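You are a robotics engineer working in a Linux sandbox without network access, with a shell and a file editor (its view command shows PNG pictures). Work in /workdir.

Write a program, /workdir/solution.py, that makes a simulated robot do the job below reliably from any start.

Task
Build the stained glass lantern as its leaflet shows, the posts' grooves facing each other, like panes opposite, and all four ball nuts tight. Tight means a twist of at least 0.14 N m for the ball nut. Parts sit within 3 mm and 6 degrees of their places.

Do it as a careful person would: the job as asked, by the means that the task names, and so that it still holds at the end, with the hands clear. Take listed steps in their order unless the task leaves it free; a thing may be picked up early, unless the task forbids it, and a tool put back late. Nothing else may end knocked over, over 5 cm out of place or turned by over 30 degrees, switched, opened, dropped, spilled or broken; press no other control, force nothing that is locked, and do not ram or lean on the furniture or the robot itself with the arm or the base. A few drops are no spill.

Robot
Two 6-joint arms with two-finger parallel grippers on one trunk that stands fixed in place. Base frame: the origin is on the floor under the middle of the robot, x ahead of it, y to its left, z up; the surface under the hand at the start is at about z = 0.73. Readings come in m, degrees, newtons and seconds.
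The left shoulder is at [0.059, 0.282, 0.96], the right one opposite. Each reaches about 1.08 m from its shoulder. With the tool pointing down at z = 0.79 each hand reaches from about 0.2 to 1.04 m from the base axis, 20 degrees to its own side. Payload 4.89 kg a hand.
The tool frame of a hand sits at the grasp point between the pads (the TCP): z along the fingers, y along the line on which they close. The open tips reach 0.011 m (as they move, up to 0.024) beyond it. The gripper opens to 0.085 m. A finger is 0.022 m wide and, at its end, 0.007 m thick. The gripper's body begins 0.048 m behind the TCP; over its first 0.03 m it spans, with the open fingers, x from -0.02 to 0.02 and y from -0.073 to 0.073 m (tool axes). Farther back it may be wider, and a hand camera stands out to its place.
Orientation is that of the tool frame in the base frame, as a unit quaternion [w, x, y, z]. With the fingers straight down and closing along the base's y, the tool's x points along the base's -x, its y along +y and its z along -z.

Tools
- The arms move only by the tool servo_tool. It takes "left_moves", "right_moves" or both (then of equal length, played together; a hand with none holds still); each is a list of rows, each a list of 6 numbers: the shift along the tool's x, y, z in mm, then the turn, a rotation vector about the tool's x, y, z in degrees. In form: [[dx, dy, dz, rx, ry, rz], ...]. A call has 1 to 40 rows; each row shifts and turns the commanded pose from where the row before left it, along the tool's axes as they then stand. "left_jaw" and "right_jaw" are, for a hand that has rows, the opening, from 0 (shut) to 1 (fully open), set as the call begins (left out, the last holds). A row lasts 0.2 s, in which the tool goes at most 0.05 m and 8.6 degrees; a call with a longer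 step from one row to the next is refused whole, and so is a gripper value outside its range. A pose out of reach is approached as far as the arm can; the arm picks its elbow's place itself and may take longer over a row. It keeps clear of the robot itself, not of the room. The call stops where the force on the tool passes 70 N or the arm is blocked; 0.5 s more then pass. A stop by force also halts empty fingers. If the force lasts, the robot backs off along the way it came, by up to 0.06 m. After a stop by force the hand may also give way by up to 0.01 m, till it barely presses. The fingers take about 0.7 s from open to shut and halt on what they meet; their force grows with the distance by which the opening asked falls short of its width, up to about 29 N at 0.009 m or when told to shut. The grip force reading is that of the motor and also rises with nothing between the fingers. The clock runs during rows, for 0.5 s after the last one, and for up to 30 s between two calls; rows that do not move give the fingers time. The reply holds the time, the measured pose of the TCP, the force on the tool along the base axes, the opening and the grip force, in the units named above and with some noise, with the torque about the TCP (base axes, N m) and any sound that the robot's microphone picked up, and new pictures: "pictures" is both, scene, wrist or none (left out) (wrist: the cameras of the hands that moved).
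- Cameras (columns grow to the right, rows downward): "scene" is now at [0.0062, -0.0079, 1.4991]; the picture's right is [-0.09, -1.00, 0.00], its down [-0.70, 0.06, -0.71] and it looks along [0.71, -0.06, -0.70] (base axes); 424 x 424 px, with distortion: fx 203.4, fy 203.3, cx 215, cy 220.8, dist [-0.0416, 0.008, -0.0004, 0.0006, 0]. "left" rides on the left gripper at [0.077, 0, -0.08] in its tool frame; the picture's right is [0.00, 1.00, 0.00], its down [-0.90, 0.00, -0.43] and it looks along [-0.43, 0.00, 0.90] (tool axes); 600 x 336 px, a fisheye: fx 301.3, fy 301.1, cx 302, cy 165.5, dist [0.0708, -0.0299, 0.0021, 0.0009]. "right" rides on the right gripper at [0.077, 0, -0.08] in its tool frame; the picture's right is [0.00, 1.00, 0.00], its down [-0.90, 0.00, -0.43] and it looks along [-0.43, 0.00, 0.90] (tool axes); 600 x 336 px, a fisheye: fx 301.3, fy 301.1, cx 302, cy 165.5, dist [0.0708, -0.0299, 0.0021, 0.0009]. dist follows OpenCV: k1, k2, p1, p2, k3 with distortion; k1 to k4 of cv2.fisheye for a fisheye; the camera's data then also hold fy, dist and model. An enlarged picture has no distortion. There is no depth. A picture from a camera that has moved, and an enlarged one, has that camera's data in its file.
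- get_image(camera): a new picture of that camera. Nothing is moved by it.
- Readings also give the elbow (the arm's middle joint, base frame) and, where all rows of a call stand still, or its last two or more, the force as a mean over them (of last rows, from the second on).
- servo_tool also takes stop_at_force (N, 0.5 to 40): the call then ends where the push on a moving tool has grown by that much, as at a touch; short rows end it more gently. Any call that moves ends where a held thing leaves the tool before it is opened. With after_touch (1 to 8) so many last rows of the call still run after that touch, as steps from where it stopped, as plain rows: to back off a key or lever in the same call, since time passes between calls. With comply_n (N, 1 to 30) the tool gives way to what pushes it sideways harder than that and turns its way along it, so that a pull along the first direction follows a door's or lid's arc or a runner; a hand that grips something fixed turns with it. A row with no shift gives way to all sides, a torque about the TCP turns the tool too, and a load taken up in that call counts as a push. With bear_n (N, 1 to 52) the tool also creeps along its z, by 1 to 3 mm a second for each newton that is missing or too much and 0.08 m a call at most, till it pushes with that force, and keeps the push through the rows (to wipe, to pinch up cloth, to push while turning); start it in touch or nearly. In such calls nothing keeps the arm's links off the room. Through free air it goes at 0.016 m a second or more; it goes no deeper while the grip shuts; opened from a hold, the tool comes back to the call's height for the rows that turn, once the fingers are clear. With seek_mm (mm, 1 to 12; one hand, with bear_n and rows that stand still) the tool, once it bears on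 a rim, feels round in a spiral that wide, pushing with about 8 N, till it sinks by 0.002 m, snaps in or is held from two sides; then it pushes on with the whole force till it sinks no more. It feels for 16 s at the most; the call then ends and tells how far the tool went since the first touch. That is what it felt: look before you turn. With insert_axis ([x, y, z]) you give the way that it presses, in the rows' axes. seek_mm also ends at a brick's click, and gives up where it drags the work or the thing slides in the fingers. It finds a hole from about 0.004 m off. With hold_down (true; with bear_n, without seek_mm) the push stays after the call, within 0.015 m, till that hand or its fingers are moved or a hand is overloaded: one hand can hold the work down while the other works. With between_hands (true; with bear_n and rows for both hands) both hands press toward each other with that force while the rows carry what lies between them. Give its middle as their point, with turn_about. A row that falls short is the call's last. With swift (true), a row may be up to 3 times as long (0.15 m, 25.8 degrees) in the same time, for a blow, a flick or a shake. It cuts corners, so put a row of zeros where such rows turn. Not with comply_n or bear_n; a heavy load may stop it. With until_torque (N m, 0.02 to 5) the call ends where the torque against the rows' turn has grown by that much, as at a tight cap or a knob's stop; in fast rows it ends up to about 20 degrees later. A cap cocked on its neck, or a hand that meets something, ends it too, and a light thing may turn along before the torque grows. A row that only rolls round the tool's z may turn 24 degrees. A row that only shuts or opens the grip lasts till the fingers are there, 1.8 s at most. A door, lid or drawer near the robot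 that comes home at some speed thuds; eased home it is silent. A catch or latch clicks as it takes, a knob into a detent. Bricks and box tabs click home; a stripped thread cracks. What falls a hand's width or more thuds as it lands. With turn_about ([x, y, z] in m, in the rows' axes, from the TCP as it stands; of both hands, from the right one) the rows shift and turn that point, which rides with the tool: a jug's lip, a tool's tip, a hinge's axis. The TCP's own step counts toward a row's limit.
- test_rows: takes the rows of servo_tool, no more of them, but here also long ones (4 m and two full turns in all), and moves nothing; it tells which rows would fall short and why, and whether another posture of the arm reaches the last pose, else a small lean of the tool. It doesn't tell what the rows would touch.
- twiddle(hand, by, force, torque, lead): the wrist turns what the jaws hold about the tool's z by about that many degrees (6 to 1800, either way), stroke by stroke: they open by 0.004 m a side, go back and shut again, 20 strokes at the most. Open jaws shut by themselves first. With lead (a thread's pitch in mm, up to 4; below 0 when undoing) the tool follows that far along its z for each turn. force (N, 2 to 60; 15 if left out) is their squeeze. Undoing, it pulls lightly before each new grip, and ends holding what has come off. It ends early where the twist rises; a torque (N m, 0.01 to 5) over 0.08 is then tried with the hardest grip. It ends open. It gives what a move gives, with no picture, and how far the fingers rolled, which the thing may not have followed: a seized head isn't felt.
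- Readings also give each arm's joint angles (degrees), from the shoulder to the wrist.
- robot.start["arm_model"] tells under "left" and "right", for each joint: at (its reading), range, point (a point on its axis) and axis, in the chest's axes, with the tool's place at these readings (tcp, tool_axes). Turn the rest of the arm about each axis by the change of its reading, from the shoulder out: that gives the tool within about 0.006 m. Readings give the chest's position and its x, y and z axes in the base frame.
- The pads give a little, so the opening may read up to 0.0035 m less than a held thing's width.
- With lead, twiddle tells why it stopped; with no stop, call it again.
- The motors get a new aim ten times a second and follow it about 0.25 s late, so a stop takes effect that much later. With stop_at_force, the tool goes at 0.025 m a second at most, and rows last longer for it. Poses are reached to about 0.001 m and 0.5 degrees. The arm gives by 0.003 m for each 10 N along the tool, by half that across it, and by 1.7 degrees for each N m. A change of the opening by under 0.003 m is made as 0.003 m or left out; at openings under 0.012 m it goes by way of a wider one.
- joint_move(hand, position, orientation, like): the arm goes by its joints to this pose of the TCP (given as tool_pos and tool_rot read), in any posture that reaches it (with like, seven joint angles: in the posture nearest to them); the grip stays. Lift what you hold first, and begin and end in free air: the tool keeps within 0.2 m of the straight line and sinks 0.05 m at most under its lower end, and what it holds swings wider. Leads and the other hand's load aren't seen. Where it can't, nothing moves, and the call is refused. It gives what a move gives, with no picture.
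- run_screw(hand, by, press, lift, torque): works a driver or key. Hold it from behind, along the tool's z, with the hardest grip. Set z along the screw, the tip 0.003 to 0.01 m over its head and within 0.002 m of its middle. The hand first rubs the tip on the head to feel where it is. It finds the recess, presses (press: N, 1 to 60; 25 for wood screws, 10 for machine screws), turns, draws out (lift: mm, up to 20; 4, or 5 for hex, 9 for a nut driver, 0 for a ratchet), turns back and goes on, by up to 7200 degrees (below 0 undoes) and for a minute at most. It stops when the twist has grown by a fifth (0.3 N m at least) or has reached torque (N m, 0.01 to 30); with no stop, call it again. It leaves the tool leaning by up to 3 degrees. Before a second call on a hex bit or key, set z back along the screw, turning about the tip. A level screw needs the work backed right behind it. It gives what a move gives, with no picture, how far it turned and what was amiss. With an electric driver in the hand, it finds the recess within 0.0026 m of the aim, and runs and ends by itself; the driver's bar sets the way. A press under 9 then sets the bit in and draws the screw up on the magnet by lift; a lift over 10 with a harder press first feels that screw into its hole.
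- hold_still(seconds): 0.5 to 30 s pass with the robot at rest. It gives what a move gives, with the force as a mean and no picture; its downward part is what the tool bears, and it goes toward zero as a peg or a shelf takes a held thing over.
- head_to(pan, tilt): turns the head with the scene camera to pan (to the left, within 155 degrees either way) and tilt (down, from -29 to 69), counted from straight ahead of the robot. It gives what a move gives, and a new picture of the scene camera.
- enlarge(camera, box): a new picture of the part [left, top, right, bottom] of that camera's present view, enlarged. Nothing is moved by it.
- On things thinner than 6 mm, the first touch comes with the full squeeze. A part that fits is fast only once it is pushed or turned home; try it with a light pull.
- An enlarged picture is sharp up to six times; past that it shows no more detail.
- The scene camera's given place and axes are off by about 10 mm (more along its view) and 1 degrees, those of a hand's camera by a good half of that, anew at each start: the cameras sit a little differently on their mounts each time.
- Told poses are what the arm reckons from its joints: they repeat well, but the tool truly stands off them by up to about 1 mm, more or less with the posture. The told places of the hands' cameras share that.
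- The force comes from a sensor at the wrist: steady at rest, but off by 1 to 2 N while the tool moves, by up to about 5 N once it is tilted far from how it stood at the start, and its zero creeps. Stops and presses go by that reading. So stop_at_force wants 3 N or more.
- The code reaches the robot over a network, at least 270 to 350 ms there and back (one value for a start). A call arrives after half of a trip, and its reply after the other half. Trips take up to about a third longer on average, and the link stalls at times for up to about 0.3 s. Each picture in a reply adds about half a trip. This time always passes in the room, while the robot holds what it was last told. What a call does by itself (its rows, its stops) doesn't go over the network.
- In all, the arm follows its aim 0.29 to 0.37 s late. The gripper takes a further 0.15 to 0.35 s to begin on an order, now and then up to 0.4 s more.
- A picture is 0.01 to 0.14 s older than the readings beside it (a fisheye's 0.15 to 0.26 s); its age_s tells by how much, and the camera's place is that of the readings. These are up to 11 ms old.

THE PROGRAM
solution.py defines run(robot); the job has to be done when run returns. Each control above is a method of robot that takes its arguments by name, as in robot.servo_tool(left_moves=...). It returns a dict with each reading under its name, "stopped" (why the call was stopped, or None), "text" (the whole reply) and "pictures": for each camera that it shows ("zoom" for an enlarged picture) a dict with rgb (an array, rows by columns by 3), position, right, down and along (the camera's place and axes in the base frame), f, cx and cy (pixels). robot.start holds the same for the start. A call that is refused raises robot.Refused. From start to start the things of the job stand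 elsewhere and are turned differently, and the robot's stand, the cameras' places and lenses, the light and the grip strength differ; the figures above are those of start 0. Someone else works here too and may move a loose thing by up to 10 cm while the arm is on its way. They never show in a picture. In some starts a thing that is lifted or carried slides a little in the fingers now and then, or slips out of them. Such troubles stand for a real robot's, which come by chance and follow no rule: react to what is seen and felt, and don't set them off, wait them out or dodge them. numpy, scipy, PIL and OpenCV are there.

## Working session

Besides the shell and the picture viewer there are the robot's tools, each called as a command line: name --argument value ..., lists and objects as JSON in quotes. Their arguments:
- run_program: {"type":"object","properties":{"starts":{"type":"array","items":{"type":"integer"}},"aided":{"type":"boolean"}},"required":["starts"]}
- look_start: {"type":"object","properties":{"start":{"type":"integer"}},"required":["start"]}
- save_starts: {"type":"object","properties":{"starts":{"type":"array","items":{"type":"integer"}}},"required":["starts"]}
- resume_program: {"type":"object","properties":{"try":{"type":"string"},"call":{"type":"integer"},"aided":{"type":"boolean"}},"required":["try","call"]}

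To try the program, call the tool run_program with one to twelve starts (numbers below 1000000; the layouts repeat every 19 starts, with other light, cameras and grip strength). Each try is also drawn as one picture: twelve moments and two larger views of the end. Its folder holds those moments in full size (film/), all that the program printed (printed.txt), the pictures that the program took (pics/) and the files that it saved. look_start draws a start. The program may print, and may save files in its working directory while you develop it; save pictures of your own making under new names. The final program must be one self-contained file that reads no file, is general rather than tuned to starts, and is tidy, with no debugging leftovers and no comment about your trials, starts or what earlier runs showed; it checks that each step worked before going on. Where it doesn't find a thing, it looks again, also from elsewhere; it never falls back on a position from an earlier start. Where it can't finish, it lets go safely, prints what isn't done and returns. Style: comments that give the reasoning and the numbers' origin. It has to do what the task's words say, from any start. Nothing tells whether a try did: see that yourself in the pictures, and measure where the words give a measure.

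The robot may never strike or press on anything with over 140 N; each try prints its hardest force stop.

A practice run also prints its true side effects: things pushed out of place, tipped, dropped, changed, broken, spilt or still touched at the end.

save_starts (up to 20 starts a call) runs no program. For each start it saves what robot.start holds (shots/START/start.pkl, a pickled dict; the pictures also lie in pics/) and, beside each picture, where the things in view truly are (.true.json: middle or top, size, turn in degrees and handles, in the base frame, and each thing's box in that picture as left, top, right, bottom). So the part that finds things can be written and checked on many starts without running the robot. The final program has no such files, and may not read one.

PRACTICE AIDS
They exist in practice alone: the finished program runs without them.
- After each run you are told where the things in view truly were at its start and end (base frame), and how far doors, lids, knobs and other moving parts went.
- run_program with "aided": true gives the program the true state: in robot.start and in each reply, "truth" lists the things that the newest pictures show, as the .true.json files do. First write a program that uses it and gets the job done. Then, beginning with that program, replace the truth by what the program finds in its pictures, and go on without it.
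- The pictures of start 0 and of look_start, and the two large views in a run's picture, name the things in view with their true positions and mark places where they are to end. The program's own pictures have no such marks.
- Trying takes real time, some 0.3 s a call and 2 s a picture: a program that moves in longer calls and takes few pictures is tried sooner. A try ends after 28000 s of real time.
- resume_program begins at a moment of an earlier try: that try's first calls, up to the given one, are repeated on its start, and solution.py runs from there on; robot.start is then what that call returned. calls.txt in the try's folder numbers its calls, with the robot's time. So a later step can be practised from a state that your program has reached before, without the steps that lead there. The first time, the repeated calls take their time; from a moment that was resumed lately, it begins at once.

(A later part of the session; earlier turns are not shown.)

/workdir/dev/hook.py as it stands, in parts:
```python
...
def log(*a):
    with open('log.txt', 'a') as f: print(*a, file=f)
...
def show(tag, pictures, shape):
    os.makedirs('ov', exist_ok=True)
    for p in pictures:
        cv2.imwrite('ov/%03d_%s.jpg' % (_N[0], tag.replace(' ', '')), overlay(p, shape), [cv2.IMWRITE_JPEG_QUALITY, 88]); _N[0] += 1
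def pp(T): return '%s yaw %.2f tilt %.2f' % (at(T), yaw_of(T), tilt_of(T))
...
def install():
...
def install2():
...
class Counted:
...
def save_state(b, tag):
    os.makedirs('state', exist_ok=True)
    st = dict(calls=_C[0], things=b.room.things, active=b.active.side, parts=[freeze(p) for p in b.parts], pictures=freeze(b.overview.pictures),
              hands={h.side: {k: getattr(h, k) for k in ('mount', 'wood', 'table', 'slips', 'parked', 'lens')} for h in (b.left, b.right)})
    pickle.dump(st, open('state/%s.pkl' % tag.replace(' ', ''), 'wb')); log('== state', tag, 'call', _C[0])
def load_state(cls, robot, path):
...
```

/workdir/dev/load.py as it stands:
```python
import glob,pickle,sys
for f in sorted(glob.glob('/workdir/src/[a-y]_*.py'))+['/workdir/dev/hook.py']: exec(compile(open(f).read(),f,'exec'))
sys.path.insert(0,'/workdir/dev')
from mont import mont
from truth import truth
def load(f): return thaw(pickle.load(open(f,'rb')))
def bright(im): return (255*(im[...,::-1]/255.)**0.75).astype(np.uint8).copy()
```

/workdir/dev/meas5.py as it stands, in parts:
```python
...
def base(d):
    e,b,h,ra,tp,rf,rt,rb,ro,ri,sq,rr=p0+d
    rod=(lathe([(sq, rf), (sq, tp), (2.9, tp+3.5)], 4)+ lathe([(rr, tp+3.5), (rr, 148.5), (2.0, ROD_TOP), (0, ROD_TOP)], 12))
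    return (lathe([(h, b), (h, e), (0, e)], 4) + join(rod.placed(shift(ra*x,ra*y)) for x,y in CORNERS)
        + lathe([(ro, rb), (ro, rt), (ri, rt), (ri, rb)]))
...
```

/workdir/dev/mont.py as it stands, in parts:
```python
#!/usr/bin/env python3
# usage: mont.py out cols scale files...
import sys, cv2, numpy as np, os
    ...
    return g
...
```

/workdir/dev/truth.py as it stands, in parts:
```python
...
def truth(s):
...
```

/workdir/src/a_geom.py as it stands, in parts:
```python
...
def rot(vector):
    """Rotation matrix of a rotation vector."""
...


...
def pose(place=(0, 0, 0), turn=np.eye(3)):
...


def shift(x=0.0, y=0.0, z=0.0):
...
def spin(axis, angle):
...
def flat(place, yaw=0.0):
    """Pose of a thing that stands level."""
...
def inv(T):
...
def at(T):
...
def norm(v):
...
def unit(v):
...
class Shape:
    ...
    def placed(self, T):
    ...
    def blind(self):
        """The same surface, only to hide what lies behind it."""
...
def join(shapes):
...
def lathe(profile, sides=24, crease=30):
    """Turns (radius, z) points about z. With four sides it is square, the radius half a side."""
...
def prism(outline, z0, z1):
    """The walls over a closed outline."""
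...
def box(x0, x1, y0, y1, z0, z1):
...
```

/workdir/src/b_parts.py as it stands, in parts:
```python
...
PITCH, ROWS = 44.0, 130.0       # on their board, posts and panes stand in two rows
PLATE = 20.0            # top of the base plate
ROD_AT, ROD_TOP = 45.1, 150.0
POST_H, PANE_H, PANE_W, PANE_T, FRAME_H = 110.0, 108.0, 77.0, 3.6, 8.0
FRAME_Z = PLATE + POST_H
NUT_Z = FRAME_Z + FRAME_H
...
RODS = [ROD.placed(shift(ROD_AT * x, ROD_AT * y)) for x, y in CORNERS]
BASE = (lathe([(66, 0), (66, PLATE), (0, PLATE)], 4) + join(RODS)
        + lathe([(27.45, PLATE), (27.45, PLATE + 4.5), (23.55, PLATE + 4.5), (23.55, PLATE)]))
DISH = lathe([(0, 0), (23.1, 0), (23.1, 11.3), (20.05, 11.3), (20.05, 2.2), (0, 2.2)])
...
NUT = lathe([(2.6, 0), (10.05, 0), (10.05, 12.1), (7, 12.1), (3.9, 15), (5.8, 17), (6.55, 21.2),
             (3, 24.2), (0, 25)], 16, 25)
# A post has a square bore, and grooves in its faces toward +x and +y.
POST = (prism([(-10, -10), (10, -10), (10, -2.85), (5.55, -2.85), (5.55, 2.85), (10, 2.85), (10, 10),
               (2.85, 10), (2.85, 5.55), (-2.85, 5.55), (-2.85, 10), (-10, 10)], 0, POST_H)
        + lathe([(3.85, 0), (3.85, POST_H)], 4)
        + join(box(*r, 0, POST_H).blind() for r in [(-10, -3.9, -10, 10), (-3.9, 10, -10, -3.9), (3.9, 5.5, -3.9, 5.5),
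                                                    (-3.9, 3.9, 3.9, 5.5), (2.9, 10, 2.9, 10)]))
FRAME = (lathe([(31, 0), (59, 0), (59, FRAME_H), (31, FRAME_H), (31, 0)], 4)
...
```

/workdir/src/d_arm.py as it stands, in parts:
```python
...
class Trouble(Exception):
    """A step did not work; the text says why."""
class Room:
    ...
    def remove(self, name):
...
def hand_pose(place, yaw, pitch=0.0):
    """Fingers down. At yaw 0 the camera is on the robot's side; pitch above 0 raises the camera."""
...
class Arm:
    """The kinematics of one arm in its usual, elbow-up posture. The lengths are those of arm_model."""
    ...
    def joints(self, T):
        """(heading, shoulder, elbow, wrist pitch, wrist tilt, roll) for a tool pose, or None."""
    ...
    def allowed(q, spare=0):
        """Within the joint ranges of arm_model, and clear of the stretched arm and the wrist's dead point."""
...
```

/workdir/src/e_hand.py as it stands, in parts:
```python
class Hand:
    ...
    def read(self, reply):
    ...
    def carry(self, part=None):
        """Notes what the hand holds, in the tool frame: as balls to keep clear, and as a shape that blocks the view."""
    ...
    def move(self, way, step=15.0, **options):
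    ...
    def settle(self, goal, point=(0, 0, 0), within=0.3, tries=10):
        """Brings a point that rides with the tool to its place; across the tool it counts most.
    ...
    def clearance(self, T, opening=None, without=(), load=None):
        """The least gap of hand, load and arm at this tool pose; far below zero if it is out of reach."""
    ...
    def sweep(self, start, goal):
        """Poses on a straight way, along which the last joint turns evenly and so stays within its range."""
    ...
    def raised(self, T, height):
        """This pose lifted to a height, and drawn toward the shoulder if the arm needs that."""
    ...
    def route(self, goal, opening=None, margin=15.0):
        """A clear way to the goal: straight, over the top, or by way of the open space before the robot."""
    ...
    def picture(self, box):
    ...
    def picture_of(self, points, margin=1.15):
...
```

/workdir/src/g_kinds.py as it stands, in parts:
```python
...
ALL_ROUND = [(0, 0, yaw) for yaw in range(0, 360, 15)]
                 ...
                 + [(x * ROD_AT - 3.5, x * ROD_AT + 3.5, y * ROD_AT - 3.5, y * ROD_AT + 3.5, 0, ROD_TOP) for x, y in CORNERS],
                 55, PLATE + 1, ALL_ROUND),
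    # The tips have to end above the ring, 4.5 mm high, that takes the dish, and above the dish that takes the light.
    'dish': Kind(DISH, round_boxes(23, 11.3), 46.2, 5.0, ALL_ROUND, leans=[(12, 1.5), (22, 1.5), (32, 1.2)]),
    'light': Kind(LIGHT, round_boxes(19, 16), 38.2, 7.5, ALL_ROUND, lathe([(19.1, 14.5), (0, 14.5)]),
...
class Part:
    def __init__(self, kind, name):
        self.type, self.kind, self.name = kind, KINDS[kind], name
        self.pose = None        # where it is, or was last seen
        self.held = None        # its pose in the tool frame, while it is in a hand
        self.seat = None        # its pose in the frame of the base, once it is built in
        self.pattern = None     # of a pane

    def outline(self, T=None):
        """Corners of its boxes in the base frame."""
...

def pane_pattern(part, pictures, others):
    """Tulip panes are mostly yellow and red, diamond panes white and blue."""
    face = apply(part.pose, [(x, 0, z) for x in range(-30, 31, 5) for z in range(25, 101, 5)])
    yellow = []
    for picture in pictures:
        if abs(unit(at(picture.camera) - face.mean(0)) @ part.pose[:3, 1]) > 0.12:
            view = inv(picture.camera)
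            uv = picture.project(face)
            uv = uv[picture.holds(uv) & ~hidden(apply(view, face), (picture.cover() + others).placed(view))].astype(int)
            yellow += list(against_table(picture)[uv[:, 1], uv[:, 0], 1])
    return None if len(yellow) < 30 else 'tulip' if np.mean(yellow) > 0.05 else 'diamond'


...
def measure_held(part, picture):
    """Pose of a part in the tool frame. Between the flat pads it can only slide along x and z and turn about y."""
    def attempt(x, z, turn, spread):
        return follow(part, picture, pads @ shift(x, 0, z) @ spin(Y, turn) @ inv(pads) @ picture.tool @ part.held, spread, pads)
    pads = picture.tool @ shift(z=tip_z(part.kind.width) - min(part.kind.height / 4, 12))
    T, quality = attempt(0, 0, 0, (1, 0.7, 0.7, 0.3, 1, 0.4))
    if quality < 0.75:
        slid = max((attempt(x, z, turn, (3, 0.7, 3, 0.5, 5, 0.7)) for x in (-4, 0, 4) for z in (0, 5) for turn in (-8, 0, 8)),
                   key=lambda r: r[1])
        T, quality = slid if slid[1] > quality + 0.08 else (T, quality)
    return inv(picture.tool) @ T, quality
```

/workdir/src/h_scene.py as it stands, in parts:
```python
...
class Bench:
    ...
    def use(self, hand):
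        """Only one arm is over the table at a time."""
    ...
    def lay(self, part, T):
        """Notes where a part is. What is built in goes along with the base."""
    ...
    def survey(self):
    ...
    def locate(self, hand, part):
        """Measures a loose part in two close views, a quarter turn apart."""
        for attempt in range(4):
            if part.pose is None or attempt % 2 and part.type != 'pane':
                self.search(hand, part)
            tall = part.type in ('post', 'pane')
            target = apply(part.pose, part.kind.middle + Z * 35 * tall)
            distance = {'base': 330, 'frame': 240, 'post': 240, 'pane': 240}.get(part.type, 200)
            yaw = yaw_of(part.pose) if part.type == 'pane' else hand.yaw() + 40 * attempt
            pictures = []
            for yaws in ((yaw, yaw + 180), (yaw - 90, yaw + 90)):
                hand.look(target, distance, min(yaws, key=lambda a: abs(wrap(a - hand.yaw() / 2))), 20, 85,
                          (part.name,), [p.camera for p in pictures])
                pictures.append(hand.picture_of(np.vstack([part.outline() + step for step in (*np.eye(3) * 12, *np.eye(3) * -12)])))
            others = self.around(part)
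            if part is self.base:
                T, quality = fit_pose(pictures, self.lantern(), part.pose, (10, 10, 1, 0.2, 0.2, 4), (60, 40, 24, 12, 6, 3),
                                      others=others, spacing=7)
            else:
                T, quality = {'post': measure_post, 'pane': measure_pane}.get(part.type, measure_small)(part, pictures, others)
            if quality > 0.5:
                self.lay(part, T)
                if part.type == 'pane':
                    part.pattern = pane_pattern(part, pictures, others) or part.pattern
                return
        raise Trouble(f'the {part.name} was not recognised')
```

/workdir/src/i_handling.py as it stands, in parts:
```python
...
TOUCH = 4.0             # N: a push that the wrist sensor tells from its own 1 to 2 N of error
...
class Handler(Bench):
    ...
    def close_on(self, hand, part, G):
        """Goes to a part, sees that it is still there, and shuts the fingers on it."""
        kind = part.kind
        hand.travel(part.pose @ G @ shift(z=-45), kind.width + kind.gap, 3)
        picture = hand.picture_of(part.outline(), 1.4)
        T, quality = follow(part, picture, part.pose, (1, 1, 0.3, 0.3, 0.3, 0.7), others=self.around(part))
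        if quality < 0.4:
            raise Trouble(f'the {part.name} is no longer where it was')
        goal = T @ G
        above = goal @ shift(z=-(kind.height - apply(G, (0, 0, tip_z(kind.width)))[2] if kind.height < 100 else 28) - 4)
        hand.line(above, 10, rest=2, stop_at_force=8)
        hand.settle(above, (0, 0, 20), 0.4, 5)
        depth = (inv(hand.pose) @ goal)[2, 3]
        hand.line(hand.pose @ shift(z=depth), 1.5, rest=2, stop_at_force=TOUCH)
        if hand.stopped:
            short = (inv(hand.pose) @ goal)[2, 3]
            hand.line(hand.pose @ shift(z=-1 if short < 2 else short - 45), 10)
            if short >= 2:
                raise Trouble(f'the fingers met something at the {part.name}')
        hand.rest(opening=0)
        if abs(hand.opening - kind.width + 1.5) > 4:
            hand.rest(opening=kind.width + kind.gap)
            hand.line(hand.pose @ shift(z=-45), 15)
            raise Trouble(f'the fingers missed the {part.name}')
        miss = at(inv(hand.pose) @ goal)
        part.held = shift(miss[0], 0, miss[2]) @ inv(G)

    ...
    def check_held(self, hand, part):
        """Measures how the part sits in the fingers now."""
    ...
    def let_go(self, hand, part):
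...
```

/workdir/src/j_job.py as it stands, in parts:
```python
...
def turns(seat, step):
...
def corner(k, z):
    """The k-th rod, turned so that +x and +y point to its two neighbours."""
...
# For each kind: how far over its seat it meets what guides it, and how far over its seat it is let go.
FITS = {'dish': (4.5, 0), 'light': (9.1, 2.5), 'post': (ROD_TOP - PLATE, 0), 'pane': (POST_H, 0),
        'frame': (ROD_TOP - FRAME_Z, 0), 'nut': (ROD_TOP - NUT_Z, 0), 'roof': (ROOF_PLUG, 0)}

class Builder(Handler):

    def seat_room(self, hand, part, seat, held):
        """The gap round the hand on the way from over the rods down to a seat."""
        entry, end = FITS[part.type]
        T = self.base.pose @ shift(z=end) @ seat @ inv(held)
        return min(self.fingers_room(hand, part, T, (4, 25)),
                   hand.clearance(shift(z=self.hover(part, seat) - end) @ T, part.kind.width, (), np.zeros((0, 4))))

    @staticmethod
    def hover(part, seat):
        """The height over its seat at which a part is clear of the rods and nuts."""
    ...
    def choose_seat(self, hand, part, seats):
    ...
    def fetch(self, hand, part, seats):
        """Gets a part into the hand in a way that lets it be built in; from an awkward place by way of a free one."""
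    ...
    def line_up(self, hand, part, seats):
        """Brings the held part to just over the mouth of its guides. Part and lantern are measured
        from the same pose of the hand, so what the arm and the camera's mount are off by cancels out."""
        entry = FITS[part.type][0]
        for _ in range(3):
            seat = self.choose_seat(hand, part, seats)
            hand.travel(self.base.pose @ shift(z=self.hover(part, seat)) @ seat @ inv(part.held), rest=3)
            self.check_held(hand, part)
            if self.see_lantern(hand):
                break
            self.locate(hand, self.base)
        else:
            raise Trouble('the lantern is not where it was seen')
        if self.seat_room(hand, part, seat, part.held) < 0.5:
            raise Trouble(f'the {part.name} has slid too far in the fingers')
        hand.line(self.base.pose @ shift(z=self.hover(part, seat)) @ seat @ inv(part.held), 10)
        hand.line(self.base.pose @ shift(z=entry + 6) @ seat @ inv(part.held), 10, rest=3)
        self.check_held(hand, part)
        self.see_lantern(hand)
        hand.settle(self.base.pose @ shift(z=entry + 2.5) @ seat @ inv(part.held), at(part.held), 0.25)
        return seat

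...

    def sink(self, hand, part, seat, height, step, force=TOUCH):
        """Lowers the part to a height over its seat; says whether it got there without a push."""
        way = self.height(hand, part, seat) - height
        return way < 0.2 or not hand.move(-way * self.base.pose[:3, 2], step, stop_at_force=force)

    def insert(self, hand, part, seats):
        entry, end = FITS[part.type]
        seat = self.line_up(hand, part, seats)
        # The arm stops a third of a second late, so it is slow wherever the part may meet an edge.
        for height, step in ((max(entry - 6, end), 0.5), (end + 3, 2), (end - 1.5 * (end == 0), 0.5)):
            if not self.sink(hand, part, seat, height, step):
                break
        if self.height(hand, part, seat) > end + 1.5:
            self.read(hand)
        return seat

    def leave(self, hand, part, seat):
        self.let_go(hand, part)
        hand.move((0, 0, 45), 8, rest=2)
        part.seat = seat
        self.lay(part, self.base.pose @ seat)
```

```bash
cd /workdir; python3 - <<'E'
import re
def sub(f,a,b,n=1):
    s=open(f).read(); assert a in s,(f,a); open(f,'w').write(s.replace(a,b,n))
f='src/b_parts.py'
sub(f,"PLATE = 20.0            # top of the base plate","PLATE, RING = 22.0, 2.7         # top of the base plate, and height of the ring on it")
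sub(f,"ROD_AT, ROD_TOP = 45.1, 150.0","ROD_AT, ROD_TOP = 45.05, 150.0")
sub(f,"""BASE = (lathe([(66, 0), (66, PLATE), (0, PLATE)], 4) + join(RODS)
        + lathe([(27.45, PLATE), (27.45, PLATE + 4.5), (23.55, PLATE + 4.5), (23.55, PLATE)]))""",
"""# The plate's edges are rounded, so its outline shows short of its top and its underside.
BASE = (lathe([(65.85, 1.7), (65.85, PLATE - 1.7), (0, PLATE - 1.7)], 4) + join(RODS)
        + lathe([(27.45, PLATE + RING), (23.45, PLATE + RING)]))""")
sub(f,"""POST = (prism([(-10, -10), (10, -10), (10, -2.85), (5.55, -2.85), (5.55, 2.85), (10, 2.85), (10, 10),
               (2.85, 10), (2.85, 5.55), (-2.85, 5.55), (-2.85, 10), (-10, 10)], 0, POST_H)
        + lathe([(3.85, 0), (3.85, POST_H)], 4)
        + join(box(*r, 0, POST_H).blind() for r in [(-10, -3.9, -10, 10), (-3.9, 10, -10, -3.9), (3.9, 5.5, -3.9, 5.5),
                                                    (-3.9, 3.9, 3.9, 5.5), (2.9, 10, 2.9, 10)]))""",
"""POST = (prism([(-10, -10), (10, -10), (10, -2.9), (5.7, -2.9), (5.7, 2.9), (10, 2.9), (10, 10),
               (2.9, 10), (2.9, 5.7), (-2.9, 5.7), (-2.9, 10), (-10, 10)], 0, POST_H)
        + lathe([(3.95, 0), (3.95, POST_H)], 4)
        + join(box(*r, 0, POST_H).blind() for r in [(-10, -4, -10, 10), (-4, 10, -10, -4), (4, 5.6, -4, 5.6),
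                                                    (-4, 4, 4, 5.6), (3, 10, 3, 10)]))""")
f='src/g_kinds.py'
sub(f,"above the ring, 4.5 mm high, that takes the dish","above the ring that takes the dish")
sub(f,"46.2, 5.0, ALL_ROUND","46.2, 4.5, ALL_ROUND")
sub(f,"55, PLATE + 1, ALL_ROUND","55, PLATE + 0.5, ALL_ROUND")
sub(f,"""    return None if len(yellow) < 30 else 'tulip' if np.mean(yellow) > 0.05 else 'diamond'""","""    return float(np.mean(yellow)) if len(yellow) >= 30 else None""")
sub(f,'''def pane_pattern(part, pictures, others):
    """Tulip panes are mostly yellow and red, diamond panes white and blue."""''','''def yellowness(part, pictures, others):
    """Tells the panes apart: tulip panes are mostly yellow and red, diamond panes white and blue."""''')
sub(f,"        self.pattern = None     # of a pane\n","        self.taken = None       # the same, as it was when the fingers shut or it last slid\n        self.yellow = None      # of a pane\n")
sub(f,"""inv(pads) @ picture.tool @ part.held, spread, pads)""","""inv(pads) @ picture.tool @ part.taken, spread, pads)""")
sub(f,"""        T, quality = slid if slid[1] > quality + 0.08 else (T, quality)
""","""        if slid[1] > quality + 0.08:
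            T, quality = slid
            part.taken = inv(picture.tool) @ T
""")
sub('src/h_scene.py',"""                if part.type == 'pane':
                    part.pattern = pane_pattern(part, pictures, others) or part.pattern
""","""                if part.type == 'pane' and part.yellow is None:
                    part.yellow = yellowness(part, pictures, others)
""")
sub('src/i_handling.py',"part.held = shift(miss[0], 0, miss[2]) @ inv(G)","part.held = part.taken = shift(miss[0], 0, miss[2]) @ inv(G)")
f='src/j_job.py'
s=open(f).read(); s=s[:s.index("    def sink(")]+'''    def sink(self, hand, part, seat, height, step, force=TOUCH):
        """Lowers the part to a height over its seat; says whether it got there without a push.
        Rows follow the commanded tool axes, up to half a degree off, so the way is set right every 20 mm.
        The line yields to a push from the side by what the arm gives, 0.15 mm a newton."""
        up, line, calm = self.base.pose[:3, 2], at(hand.pose), hand.force
        while self.height(hand, part, seat) > height + 0.7:
            push = (hand.force - calm) * [1, 1, 0]
            line = line + 0.15 * push * (norm(push) > 1.2)
            aside = np.cross(up, np.cross(line + 0.15 * push - at(hand.pose), up))
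            way = min(self.height(hand, part, seat) - height, 20)
            if hand.move(0.7 * aside - way * up, step, rest=1, stop_at_force=force):
                return False
        return True

    def enter(self, hand, part, seat):
        """Feels for the mouth of the guides, on widening rings round the place that the pictures gave.
        The arm stops a third of a second late, so it is slow wherever the part may meet an edge."""
        entry, end = FITS[part.type]
        over = self.base.pose @ shift(z=entry + 2.5) @ seat @ inv(part.held)
        rim = -np.inf
        for n in range(19):
            radius = 0 if n == 0 else FEEL[part.type] * (1 if n < 7 else 2)
            hand.settle(shift(*rot(Z * 137.5 * n) @ X * radius) @ over, at(part.held), 0.25)
            if self.sink(hand, part, seat, max(entry - 6, end - 2 * (end == 0)), 0.5):
                return
            height = self.height(hand, part, seat)
            if height < entry - min(2 * entry / 3, 4) or height < rim - 2:
                return
            rim = max(rim, height)
            hand.move((0, 0, max(entry + 2.5 - height, 2)), 2)
            self.check_held(hand, part)
            over = self.base.pose @ shift(z=max(entry, rim) + 2.5) @ seat @ inv(part.held)
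        raise Trouble(f'the {part.name} does not go in')

    def insert(self, hand, part, seats):
        entry, end = FITS[part.type]
        seat = self.line_up(hand, part, seats)
        self.enter(hand, part, seat)
        for force in (6, 9, 12) * (entry > 10):
            if self.sink(hand, part, seat, end + 5, 2.5, force):
                self.sink(hand, part, seat, end - 4, 0.5)
            if self.height(hand, part, seat) < end + 3:
                break
        return seat

    def leave(self, hand, part, seat):
        self.let_go(hand, part)
        hand.move((0, 0, 45), 8, rest=2)
        part.seat = seat
        self.lay(part, self.base.pose @ seat)
'''
s=s.replace("'dish': (4.5, 0)","'dish': (RING, 0)").replace("\n\nclass Builder","FEEL = {'dish': 0.6, 'light': 1.0, 'post': 1.5, 'pane': 0.9, 'frame': 1.0, 'nut': 0.9, 'roof': 1.0}\n\n\nclass Builder")
s=s.replace("        hand.settle(self.base.pose @ shift(z=entry + 2.5) @ seat @ inv(part.held), at(part.held), 0.25)\n","")
open(f,'w').write(s)
E
cat > dev/t5.py <<'E'
def run(robot):
    install(); install2(); b=Builder(Counted(robot)); b.survey(); save_state(b,'survey')
    def go(h,p,seats):
        b.use(h); log('#####',p.name)
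        b.fetch(h,p,seats); s=b.insert(h,p,seats); b.leave(h,p,s); save_state(b,p.name)
    try:
        go(b.right,b.dish,turns(shift(z=PLATE),15))
        go(b.right,b.light,turns(shift(z=PLATE+2.2),15))
        for k,p in enumerate(b.posts): go(b.left,p,[corner(k,PLATE)])
        for p in b.panes: b.locate(b.left,p); log('yellow',p.yellow)
        for k,p in zip((0,2,1,3),sorted(b.panes,key=lambda p:p.yellow)): go(b.left,p,turns(spin(Z,90*k)@shift(0,-ROD_AT,PLATE),180))
        go(b.right,b.frame,turns(shift(z=FRAME_Z),90))
        h=b.right; p=b.nuts[0]; seats=turns(corner(0,NUT_Z),15); log('#####',p.name)
        b.fetch(h,p,seats); s=b.line_up(h,p,seats); hand=h
        hand.settle(b.base.pose @ shift(z=12.5) @ s @ inv(p.held), at(p.held), 0.25)
        b.sink(h,p,s,-2,0.5); save_state(b,'nut on')
        for k in range(4):
            h.read(b.robot.twiddle(hand='right',by=1080,force=15,torque=0.2,lead=1.0)); log(h.text); log(b.height(h,p,s)); show('tw',[h.picture_of(p.outline(h.pose@p.held),1.5)],NUT.placed(h.pose@p.held))
    except Trouble as t: log('TROUBLE',t); print(t)
E
dev/build.sh dev/hook.py dev/t5.py; python3 -c "import solution"
```

```text
(no output)
```

run_program --starts '[1,2]'

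```text
start 1: the program ran to its end; ended at 168 s after 78 calls; force stops 0; side effects: lan dish is still touched; picture: runs/014_start1/film.png
truly, at the start (base frame, m): lantern base middle [0.707, -0.034, 0.805], turned 153.0 degrees; candle dish middle [0.548, -0.415, 0.736], turned 57.0 degrees; tea light middle [0.443, -0.09, 0.738], turned -102.0 degrees; grooved corner post middle [0.6, 0.265, 0.795], turned -170.0 degrees; grooved corner post middle [0.608, 0.221, 0.795], turned 100.0 degrees; grooved corner post middle [0.615, 0.178, 0.795], turned -80.0 degrees; grooved corner post middle [0.623, 0.135, 0.795], turned 100.0 degrees; tulip pane middle [0.728, 0.289, 0.794], turned -170.0 degrees; diamond pane middle [0.751, 0.159, 0.794], turned -170.0 degrees; tulip pane middle [0.735, 0.246, 0.794], turned -170.0 degrees; diamond pane middle [0.743, 0.202, 0.794], turned -170.0 degrees; top frame middle [0.733, -0.207, 0.756], turned 90.0 degrees; lantern roof middle [0.525, -0.226, 0.765], turned 53.0 degrees; ball nut middle [0.56, -0.004, 0.74], turned -64.0 degrees; ball nut middle [0.482, -0.308, 0.74], turned -127.0 degrees; ball nut middle [0.67, -0.368, 0.74], turned -106.0 degrees
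truly, at the end (base frame, m): lantern base middle [0.707, -0.034, 0.805], turned 153.0 degrees; candle dish middle [0.454, -0.4, 0.776], turned 57.0 degrees; tea light middle [0.443, -0.09, 0.738], turned -102.0 degrees; grooved corner post middle [0.6, 0.265, 0.795], turned -170.0 degrees; grooved corner post middle [0.608, 0.221, 0.795], turned 100.0 degrees; grooved corner post middle [0.615, 0.178, 0.795], turned -80.0 degrees; grooved corner post middle [0.623, 0.135, 0.795], turned 100.0 degrees; tulip pane middle [0.728, 0.289, 0.794], turned -170.0 degrees; diamond pane middle [0.751, 0.159, 0.794], turned -170.0 degrees; tulip pane middle [0.735, 0.246, 0.794], turned -170.0 degrees; diamond pane middle [0.743, 0.202, 0.794], turned -170.0 degrees; top frame middle [0.733, -0.207, 0.756], turned 90.0 degrees; lantern roof middle [0.525, -0.226, 0.765], turned 53.0 degrees; ball nut middle [0.56, -0.004, 0.74], turned -64.0 degrees; ball nut middle [0.482, -0.308, 0.74], turned -127.0 degrees; ball nut middle [0.67, -0.368, 0.74], turned -106.0 degrees
the right hand has no clear way

start 2: the program ran to its end; ended at 135 s after 58 calls; force stops 0; side effects: none; picture: runs/014_start2/film.png
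truly, at the start (base frame, m): lantern base middle [0.534, -0.121, 0.805], turned -84.0 degrees; candle dish middle [0.58, -0.535, 0.736], turned 161.0 degrees; tea light middle [0.391, -0.3, 0.738], turned -142.0 degrees; grooved corner post middle [0.486, 0.159, 0.795], turned -167.0 degrees; grooved corner post middle [0.495, 0.116, 0.795], turned 103.0 degrees; grooved corner post middle [0.505, 0.073, 0.795], turned -77.0 degrees; grooved corner post middle [0.514, 0.03, 0.795], turned 103.0 degrees; tulip pane middle [0.612, 0.188, 0.794], turned -167.0 degrees; diamond pane middle [0.641, 0.06, 0.794], turned -167.0 degrees; tulip pane middle [0.622, 0.145, 0.794], turned -167.0 degrees; diamond pane middle [0.631, 0.103, 0.794], turned -167.0 degrees; top frame middle [0.633, -0.307, 0.756], turned 90.0 degrees; lantern roof middle [0.424, -0.401, 0.764], turned -37.0 degrees; ball nut middle [0.664, -0.216, 0.74], turned -31.0 degrees; ball nut middle [0.73, -0.211, 0.74], turned -14.0 degrees; ball nut middle [0.408, -0.224, 0.74], turned 34.0 degrees
truly, at the end (base frame, m): lantern base middle [0.534, -0.121, 0.805], turned -84.0 degrees; candle dish middle [0.581, -0.535, 0.736], turned 160.0 degrees; tea light middle [0.391, -0.3, 0.738], turned -142.0 degrees; grooved corner post middle [0.486, 0.159, 0.795], turned -167.0 degrees; grooved corner post middle [0.495, 0.116, 0.795], turned 103.0 degrees; grooved corner post middle [0.505, 0.073, 0.795], turned -77.0 degrees; grooved corner post middle [0.514, 0.03, 0.795], turned 103.0 degrees; tulip pane middle [0.612, 0.188, 0.794], turned -167.0 degrees; diamond pane middle [0.641, 0.06, 0.794], turned -167.0 degrees; tulip pane middle [0.622, 0.145, 0.794], turned -167.0 degrees; diamond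 pane middle [0.631, 0.103, 0.794], turned -167.0 degrees; top frame middle [0.633, -0.307, 0.756], turned 90.0 degrees; lantern roof middle [0.424, -0.401, 0.764], turned -37.0 degrees; ball nut middle [0.664, -0.216, 0.74], turned -31.0 degrees; ball nut middle [0.73, -0.211, 0.74], turned -14.0 degrees; ball nut middle [0.408, -0.224, 0.74], turned 34.0 degrees
the dish has left the fingers
```

```bash
cd /workdir; for d in $(ls -d runs/* | tail -2); do echo $d; grep -v -e '^ held' -e '^ lantern' -e '^ follow' -e '^==' -e '^measure' -e '^ line_up' -e '^ close_on' $d/log.txt | sed 's/stopped in row.*asked.*/STOP/' | cut -c1-900; done
```

```text
runs/014_start1
calib [ 3.03 -0.88  9.74  0.2   0.2   0.52  7.54  3.36  0.74  0.    0.02  3.1 ] [0.93 0.93 0.85 0.92 0.9  0.94]
calib [ 5.49  1.71 -1.79 -0.13  0.04  0.33  0.18 -0.25  0.79 -0.06 -0.06  0.  ] [0.92 0.91 0.85 0.92 0.84 0.91]
##### dish
 lower_onto_table #67 [ 455.1  -400.28  731.53] yaw 0.27 tilt 0.00 tilt 0 tool [ 450.65 -396.66  756.22] yaw 134.94 tilt 168.00
!! line_up the right hand has no clear way
TROUBLE the right hand has no clear way
runs/014_start2
calib [-1.15  0.38  3.38 -0.22  0.11 -0.15  5.24  0.12  1.19 -0.02 -0.05  1.34] [0.95 0.93 0.92 0.92 0.96 0.93]
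calib [ 3.84 -0.09 -1.44 -0.58 -0.27 -0.03 -0.52  0.44 -0.34  0.04  0.03  0.02] [0.93 0.93 0.88 0.92 0.93 0.93]
##### dish
TROUBLE the dish has left the fingers
```

```bash
cd /workdir; tail -n +3 runs/014_start1/log.txt; tail -n +3 runs/014_start2/log.txt; cat > dev/st.py <<'E'
exec(open('/workdir/dev/load.py').read())
class Fake:
    Refused=Exception
    def __init__(s): s.start=pickle.load(open('/workdir/shots/0/start.pkl','rb'))
def state(path): return load_state(Builder,Fake(),path)
E
python3 dev/mont.py view/a.png 3 0.66 $(ls runs/014_start2/ov/* | tail -3)
```

```text
== state survey call 45
##### dish
measure dish [ 548.73 -415.67  731.39] yaw 0.45 tilt 0.40 q 0.87 moved [-1.27 -1.67 -4.96] 0.5s
 follow dish q 0.84 [-0.17 -0.11  0.1 ] [ 0.12 -0.07  0.41]
 close_on #59 dish tool [ 545.2 -412.6  755.2] yaw 135.71 tilt 167.66 held [-0.25  0.   -0.76] F [-0.2  0.2  0.4] T [-20. -10. -10.] open 44.8 
 held dish q 0.80 [-0.18  0.02  0.3 ] [-0.03 -0.   -0.06] open 44.8
 held dish q 0.81 [ 0.02 -0.02  0.03] [-0.1  -0.03 -0.12] open 44.8
 lower_onto_table #67 [ 455.1  -400.28  731.53] yaw 0.27 tilt 0.00 tilt 0 tool [ 450.65 -396.66  756.22] yaw 134.94 tilt 168.00
measure dish [ 454.55 -399.97  731.58] yaw 2.75 tilt 0.15 q 0.87 moved [-0.55  0.31  0.05] 0.3s
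 follow dish q 0.87 [-0.08  0.08 -0.28] [ 0.11 -0.08  0.43]
 close_on #76 dish tool [ 454.2 -400.   757.1] yaw -147.12 tilt 179.54 held [-0.23  0.    0.1 ] F [-0.2  0.6  0. ] T [-80. -30.   0.] open 45.5 
 held dish q 0.85 [ 0.09 -0.04 -0.11] [-0.1   0.26 -0.15] open 45.5
!! line_up the right hand has no clear way
TROUBLE the right hand has no clear way
== state survey call 45
##### dish
measure dish [ 580.55 -535.14  730.78] yaw -0.02 tilt 0.12 q 0.87 moved [-1.45 -3.14 -5.57] 0.4s
 follow dish q 0.91 [ 0.34 -0.08  0.18] [-0.26  0.02  0.68]
 close_on #56 dish tool [ 577.7 -532.3  755.8] yaw 135.84 tilt 167.81 held [0.23 0.   0.28] F [ 0.  -0.4  0.2] T [40. 20. 60.] open 45.6 
TROUBLE the dish has left the fingers
```

View /workdir/view/a.png

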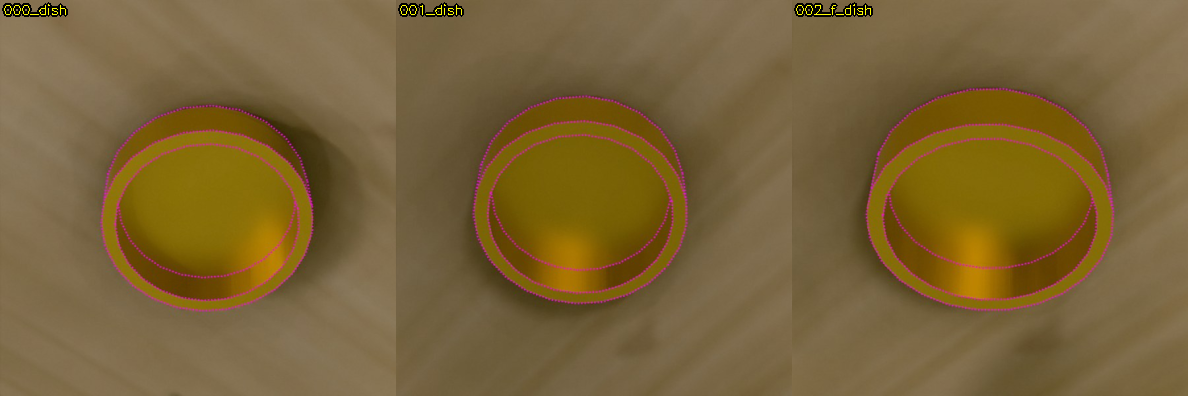

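```bash
cd /workdir; tail -4 runs/014_start2/calls.txt | cut -c1-400; tail -3 runs/013_start0/calls.txt | cut -c1-600; cat > dev/d1.py <<'E'
exec(open('/workdir/dev/st.py').read())
b=state('runs/014_start1/state/survey.pkl'); h=b.right; p=b.dish
part,pic=load(sorted(glob.glob('runs/014_start1/data/*h_dish*'))[-1])
h.pose=pic.tool; h.opening=45.5; p.held=part.held; b.room.remove('dish'); h.carry(p)
seat=b.choose_seat(h,p,turns(shift(z=PLATE),15)); g=b.base.pose@shift(z=b.hover(p,seat))@seat@inv(p.held)
print(pp(h.pose),h.clearance(h.pose),pp(g),h.clearance(g),h.arm.joints(h.pose),h.arm.joints(g))
for z in (0,50,100,150): print(h.clearance(shift(z=z)@h.pose),h.clearance(shift(z=z)@g))
print(h.route(g))
s=h.sweep(h.raised(h.pose,1000),h.raised(g,1000)); print([round(h.clearance(T)) for T in s])
print([(at(T),hf) for T,hf in b.room.things['walls']])
E
python3 dev/d1.py
```

```text
55 128.3 s servo_tool
56 130.3 s servo_tool
57 132.3 s servo_tool
58 134.7 s servo_tool
227 516.2 s servo_tool
228 516.6 s enlarge
229 518.8 s servo_tool
[ 454.1  -399.44  797.01] yaw -147.07 tilt 179.91 10.484051826507311 [706.83 -33.96 925.33] yaw -116.89 tilt 179.93 40.22275651350133 [-16.8   10.2  139.74   0.04   0.08 -49.73] [ 20.64  39.22  68.93  -0.07  -0.02 -42.47]
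10.484051826507311 40.22275651350133
10.484051826507311 60.1266164609672
10.484051826507198 60.126616460967284
10.484051826507311 60.12661646096717
None
[28, 47, 60, 60, 60, 60, 60, 60, 60, 60, 60, 60, 60]
[(array([1547.5,    0. , 1000. ]), array([ 452.5, 1500. , 1000. ])), (array([  750. , -1045.5,  1000. ]), array([1250. ,  454.5, 1000. ]))]
```

```bash
cd /workdir; cat > dev/d2.py <<'E'
exec(open('/workdir/dev/st.py').read())
for s in range(19):
    st=pickle.load(open(f'shots/{s}/start.pkl','rb')); A={k:Arm(k,st) for k in('left','right')}
    tr=truth(s); b=[t for t in tr if t['name']=='lantern base'][0]; B=flat(np.array(b['centre'])*1000*[1,1,0]+Z*730,b['yaw'])
    def spare(a,p,z):
        p=np.r_[p[:2],z]; d=unit((p-a.foot)*[1,1,0])
        for m in range(60,-200,-4):
            if a.allowed(a.joints(hand_pose(p+d*m,0))): return m
    R=[at(B@corner(k,0)) for k in range(4)]
    print(s,at(B)[:2],'post L',[spare(A['left'],r,1000) for r in R],'R',[spare(A['right'],r,1000) for r in R],'nut R',min(spare(A['right'],r,925) for r in R),'L',min(spare(A['left'],r,925) for r in R),'rack L',min(spare(A['left'],np.array(t['centre'])*1000,900) for t in tr if 'pane' in t['name']))
E
python3 dev/d2.py
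```

```text
0 [717. -31.] post L [60, 60, 8, 52] R [60, 60, 60, 44] nut R 60 L 32 rack L 60
1 [707. -34.] post L [40, 60, 60, 28] R [52, 60, 60, 60] nut R 60 L 48 rack L 60
2 [ 534. -121.] post L [60, 60, 60, 60] R [60, 60, 60, 60] nut R 60 L 60 rack L 60
3 [840. -22.] post L [32, -8, -88, -52] R [4, 56, -24, -68] nut R -44 L -64 rack L 60
4 [605. -73.] post L [60, 60, 60, 60] R [60, 60, 60, 60] nut R 60 L 60 rack L 60
5 [679. -20.] post L [60, 48, 60, 60] R [60, 60, 60, 60] nut R 60 L 60 rack L 60
6 [627. -76.] post L [52, 60, 60, 60] R [60, 60, 60, 60] nut R 60 L 60 rack L 60
7 [691. -58.] post L [60, 60, 60, 12] R [60, 60, 60, 60] nut R 60 L 36 rack L 60
8 [833. -19.] post L [-80, -48, 36, 4] R [-16, -64, 8, 60] nut R -40 L -56 rack L 60
9 [569. -41.] post L [60, 60, 60, 60] R [60, 60, 60, 60] nut R 60 L 60 rack L 60
10 [704. -19.] post L [28, 60, 60, 60] R [60, 48, 60, 60] nut R 60 L 48 rack L 60
11 [786.  -4.] post L [60, 44, -32, 8] R [44, 60, 12, -32] nut R -8 L -12 rack L 60
12 [ 558. -157.] post L [60, 60, 44, 60] R [60, 60, 60, 60] nut R 60 L 60 rack L 60
13 [433. -43.] post L [60, 60, 60, 60] R [60, 60, 60, 60] nut R 60 L 60 rack L 60
14 [ 623. -115.] post L [60, 60, 28, 60] R [60, 60, 60, 60] nut R 60 L 52 rack L 60
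15 [754. -19.] post L [60, 60, -12, 24] R [60, 60, 56, 4] nut R 28 L 12 rack L 60
16 [516. -33.] post L [60, 60, 60, 60] R [60, 60, 60, 60] nut R 60 L 60 rack L 60
17 [548. -23.] post L [60, 60, 60, 60] R [60, 60, 60, 60] nut R 60 L 60 rack L 60
18 [596. -40.] post L [60, 60, 60, 60] R [60, 60, 60, 60] nut R 60 L 60 rack L 60
```

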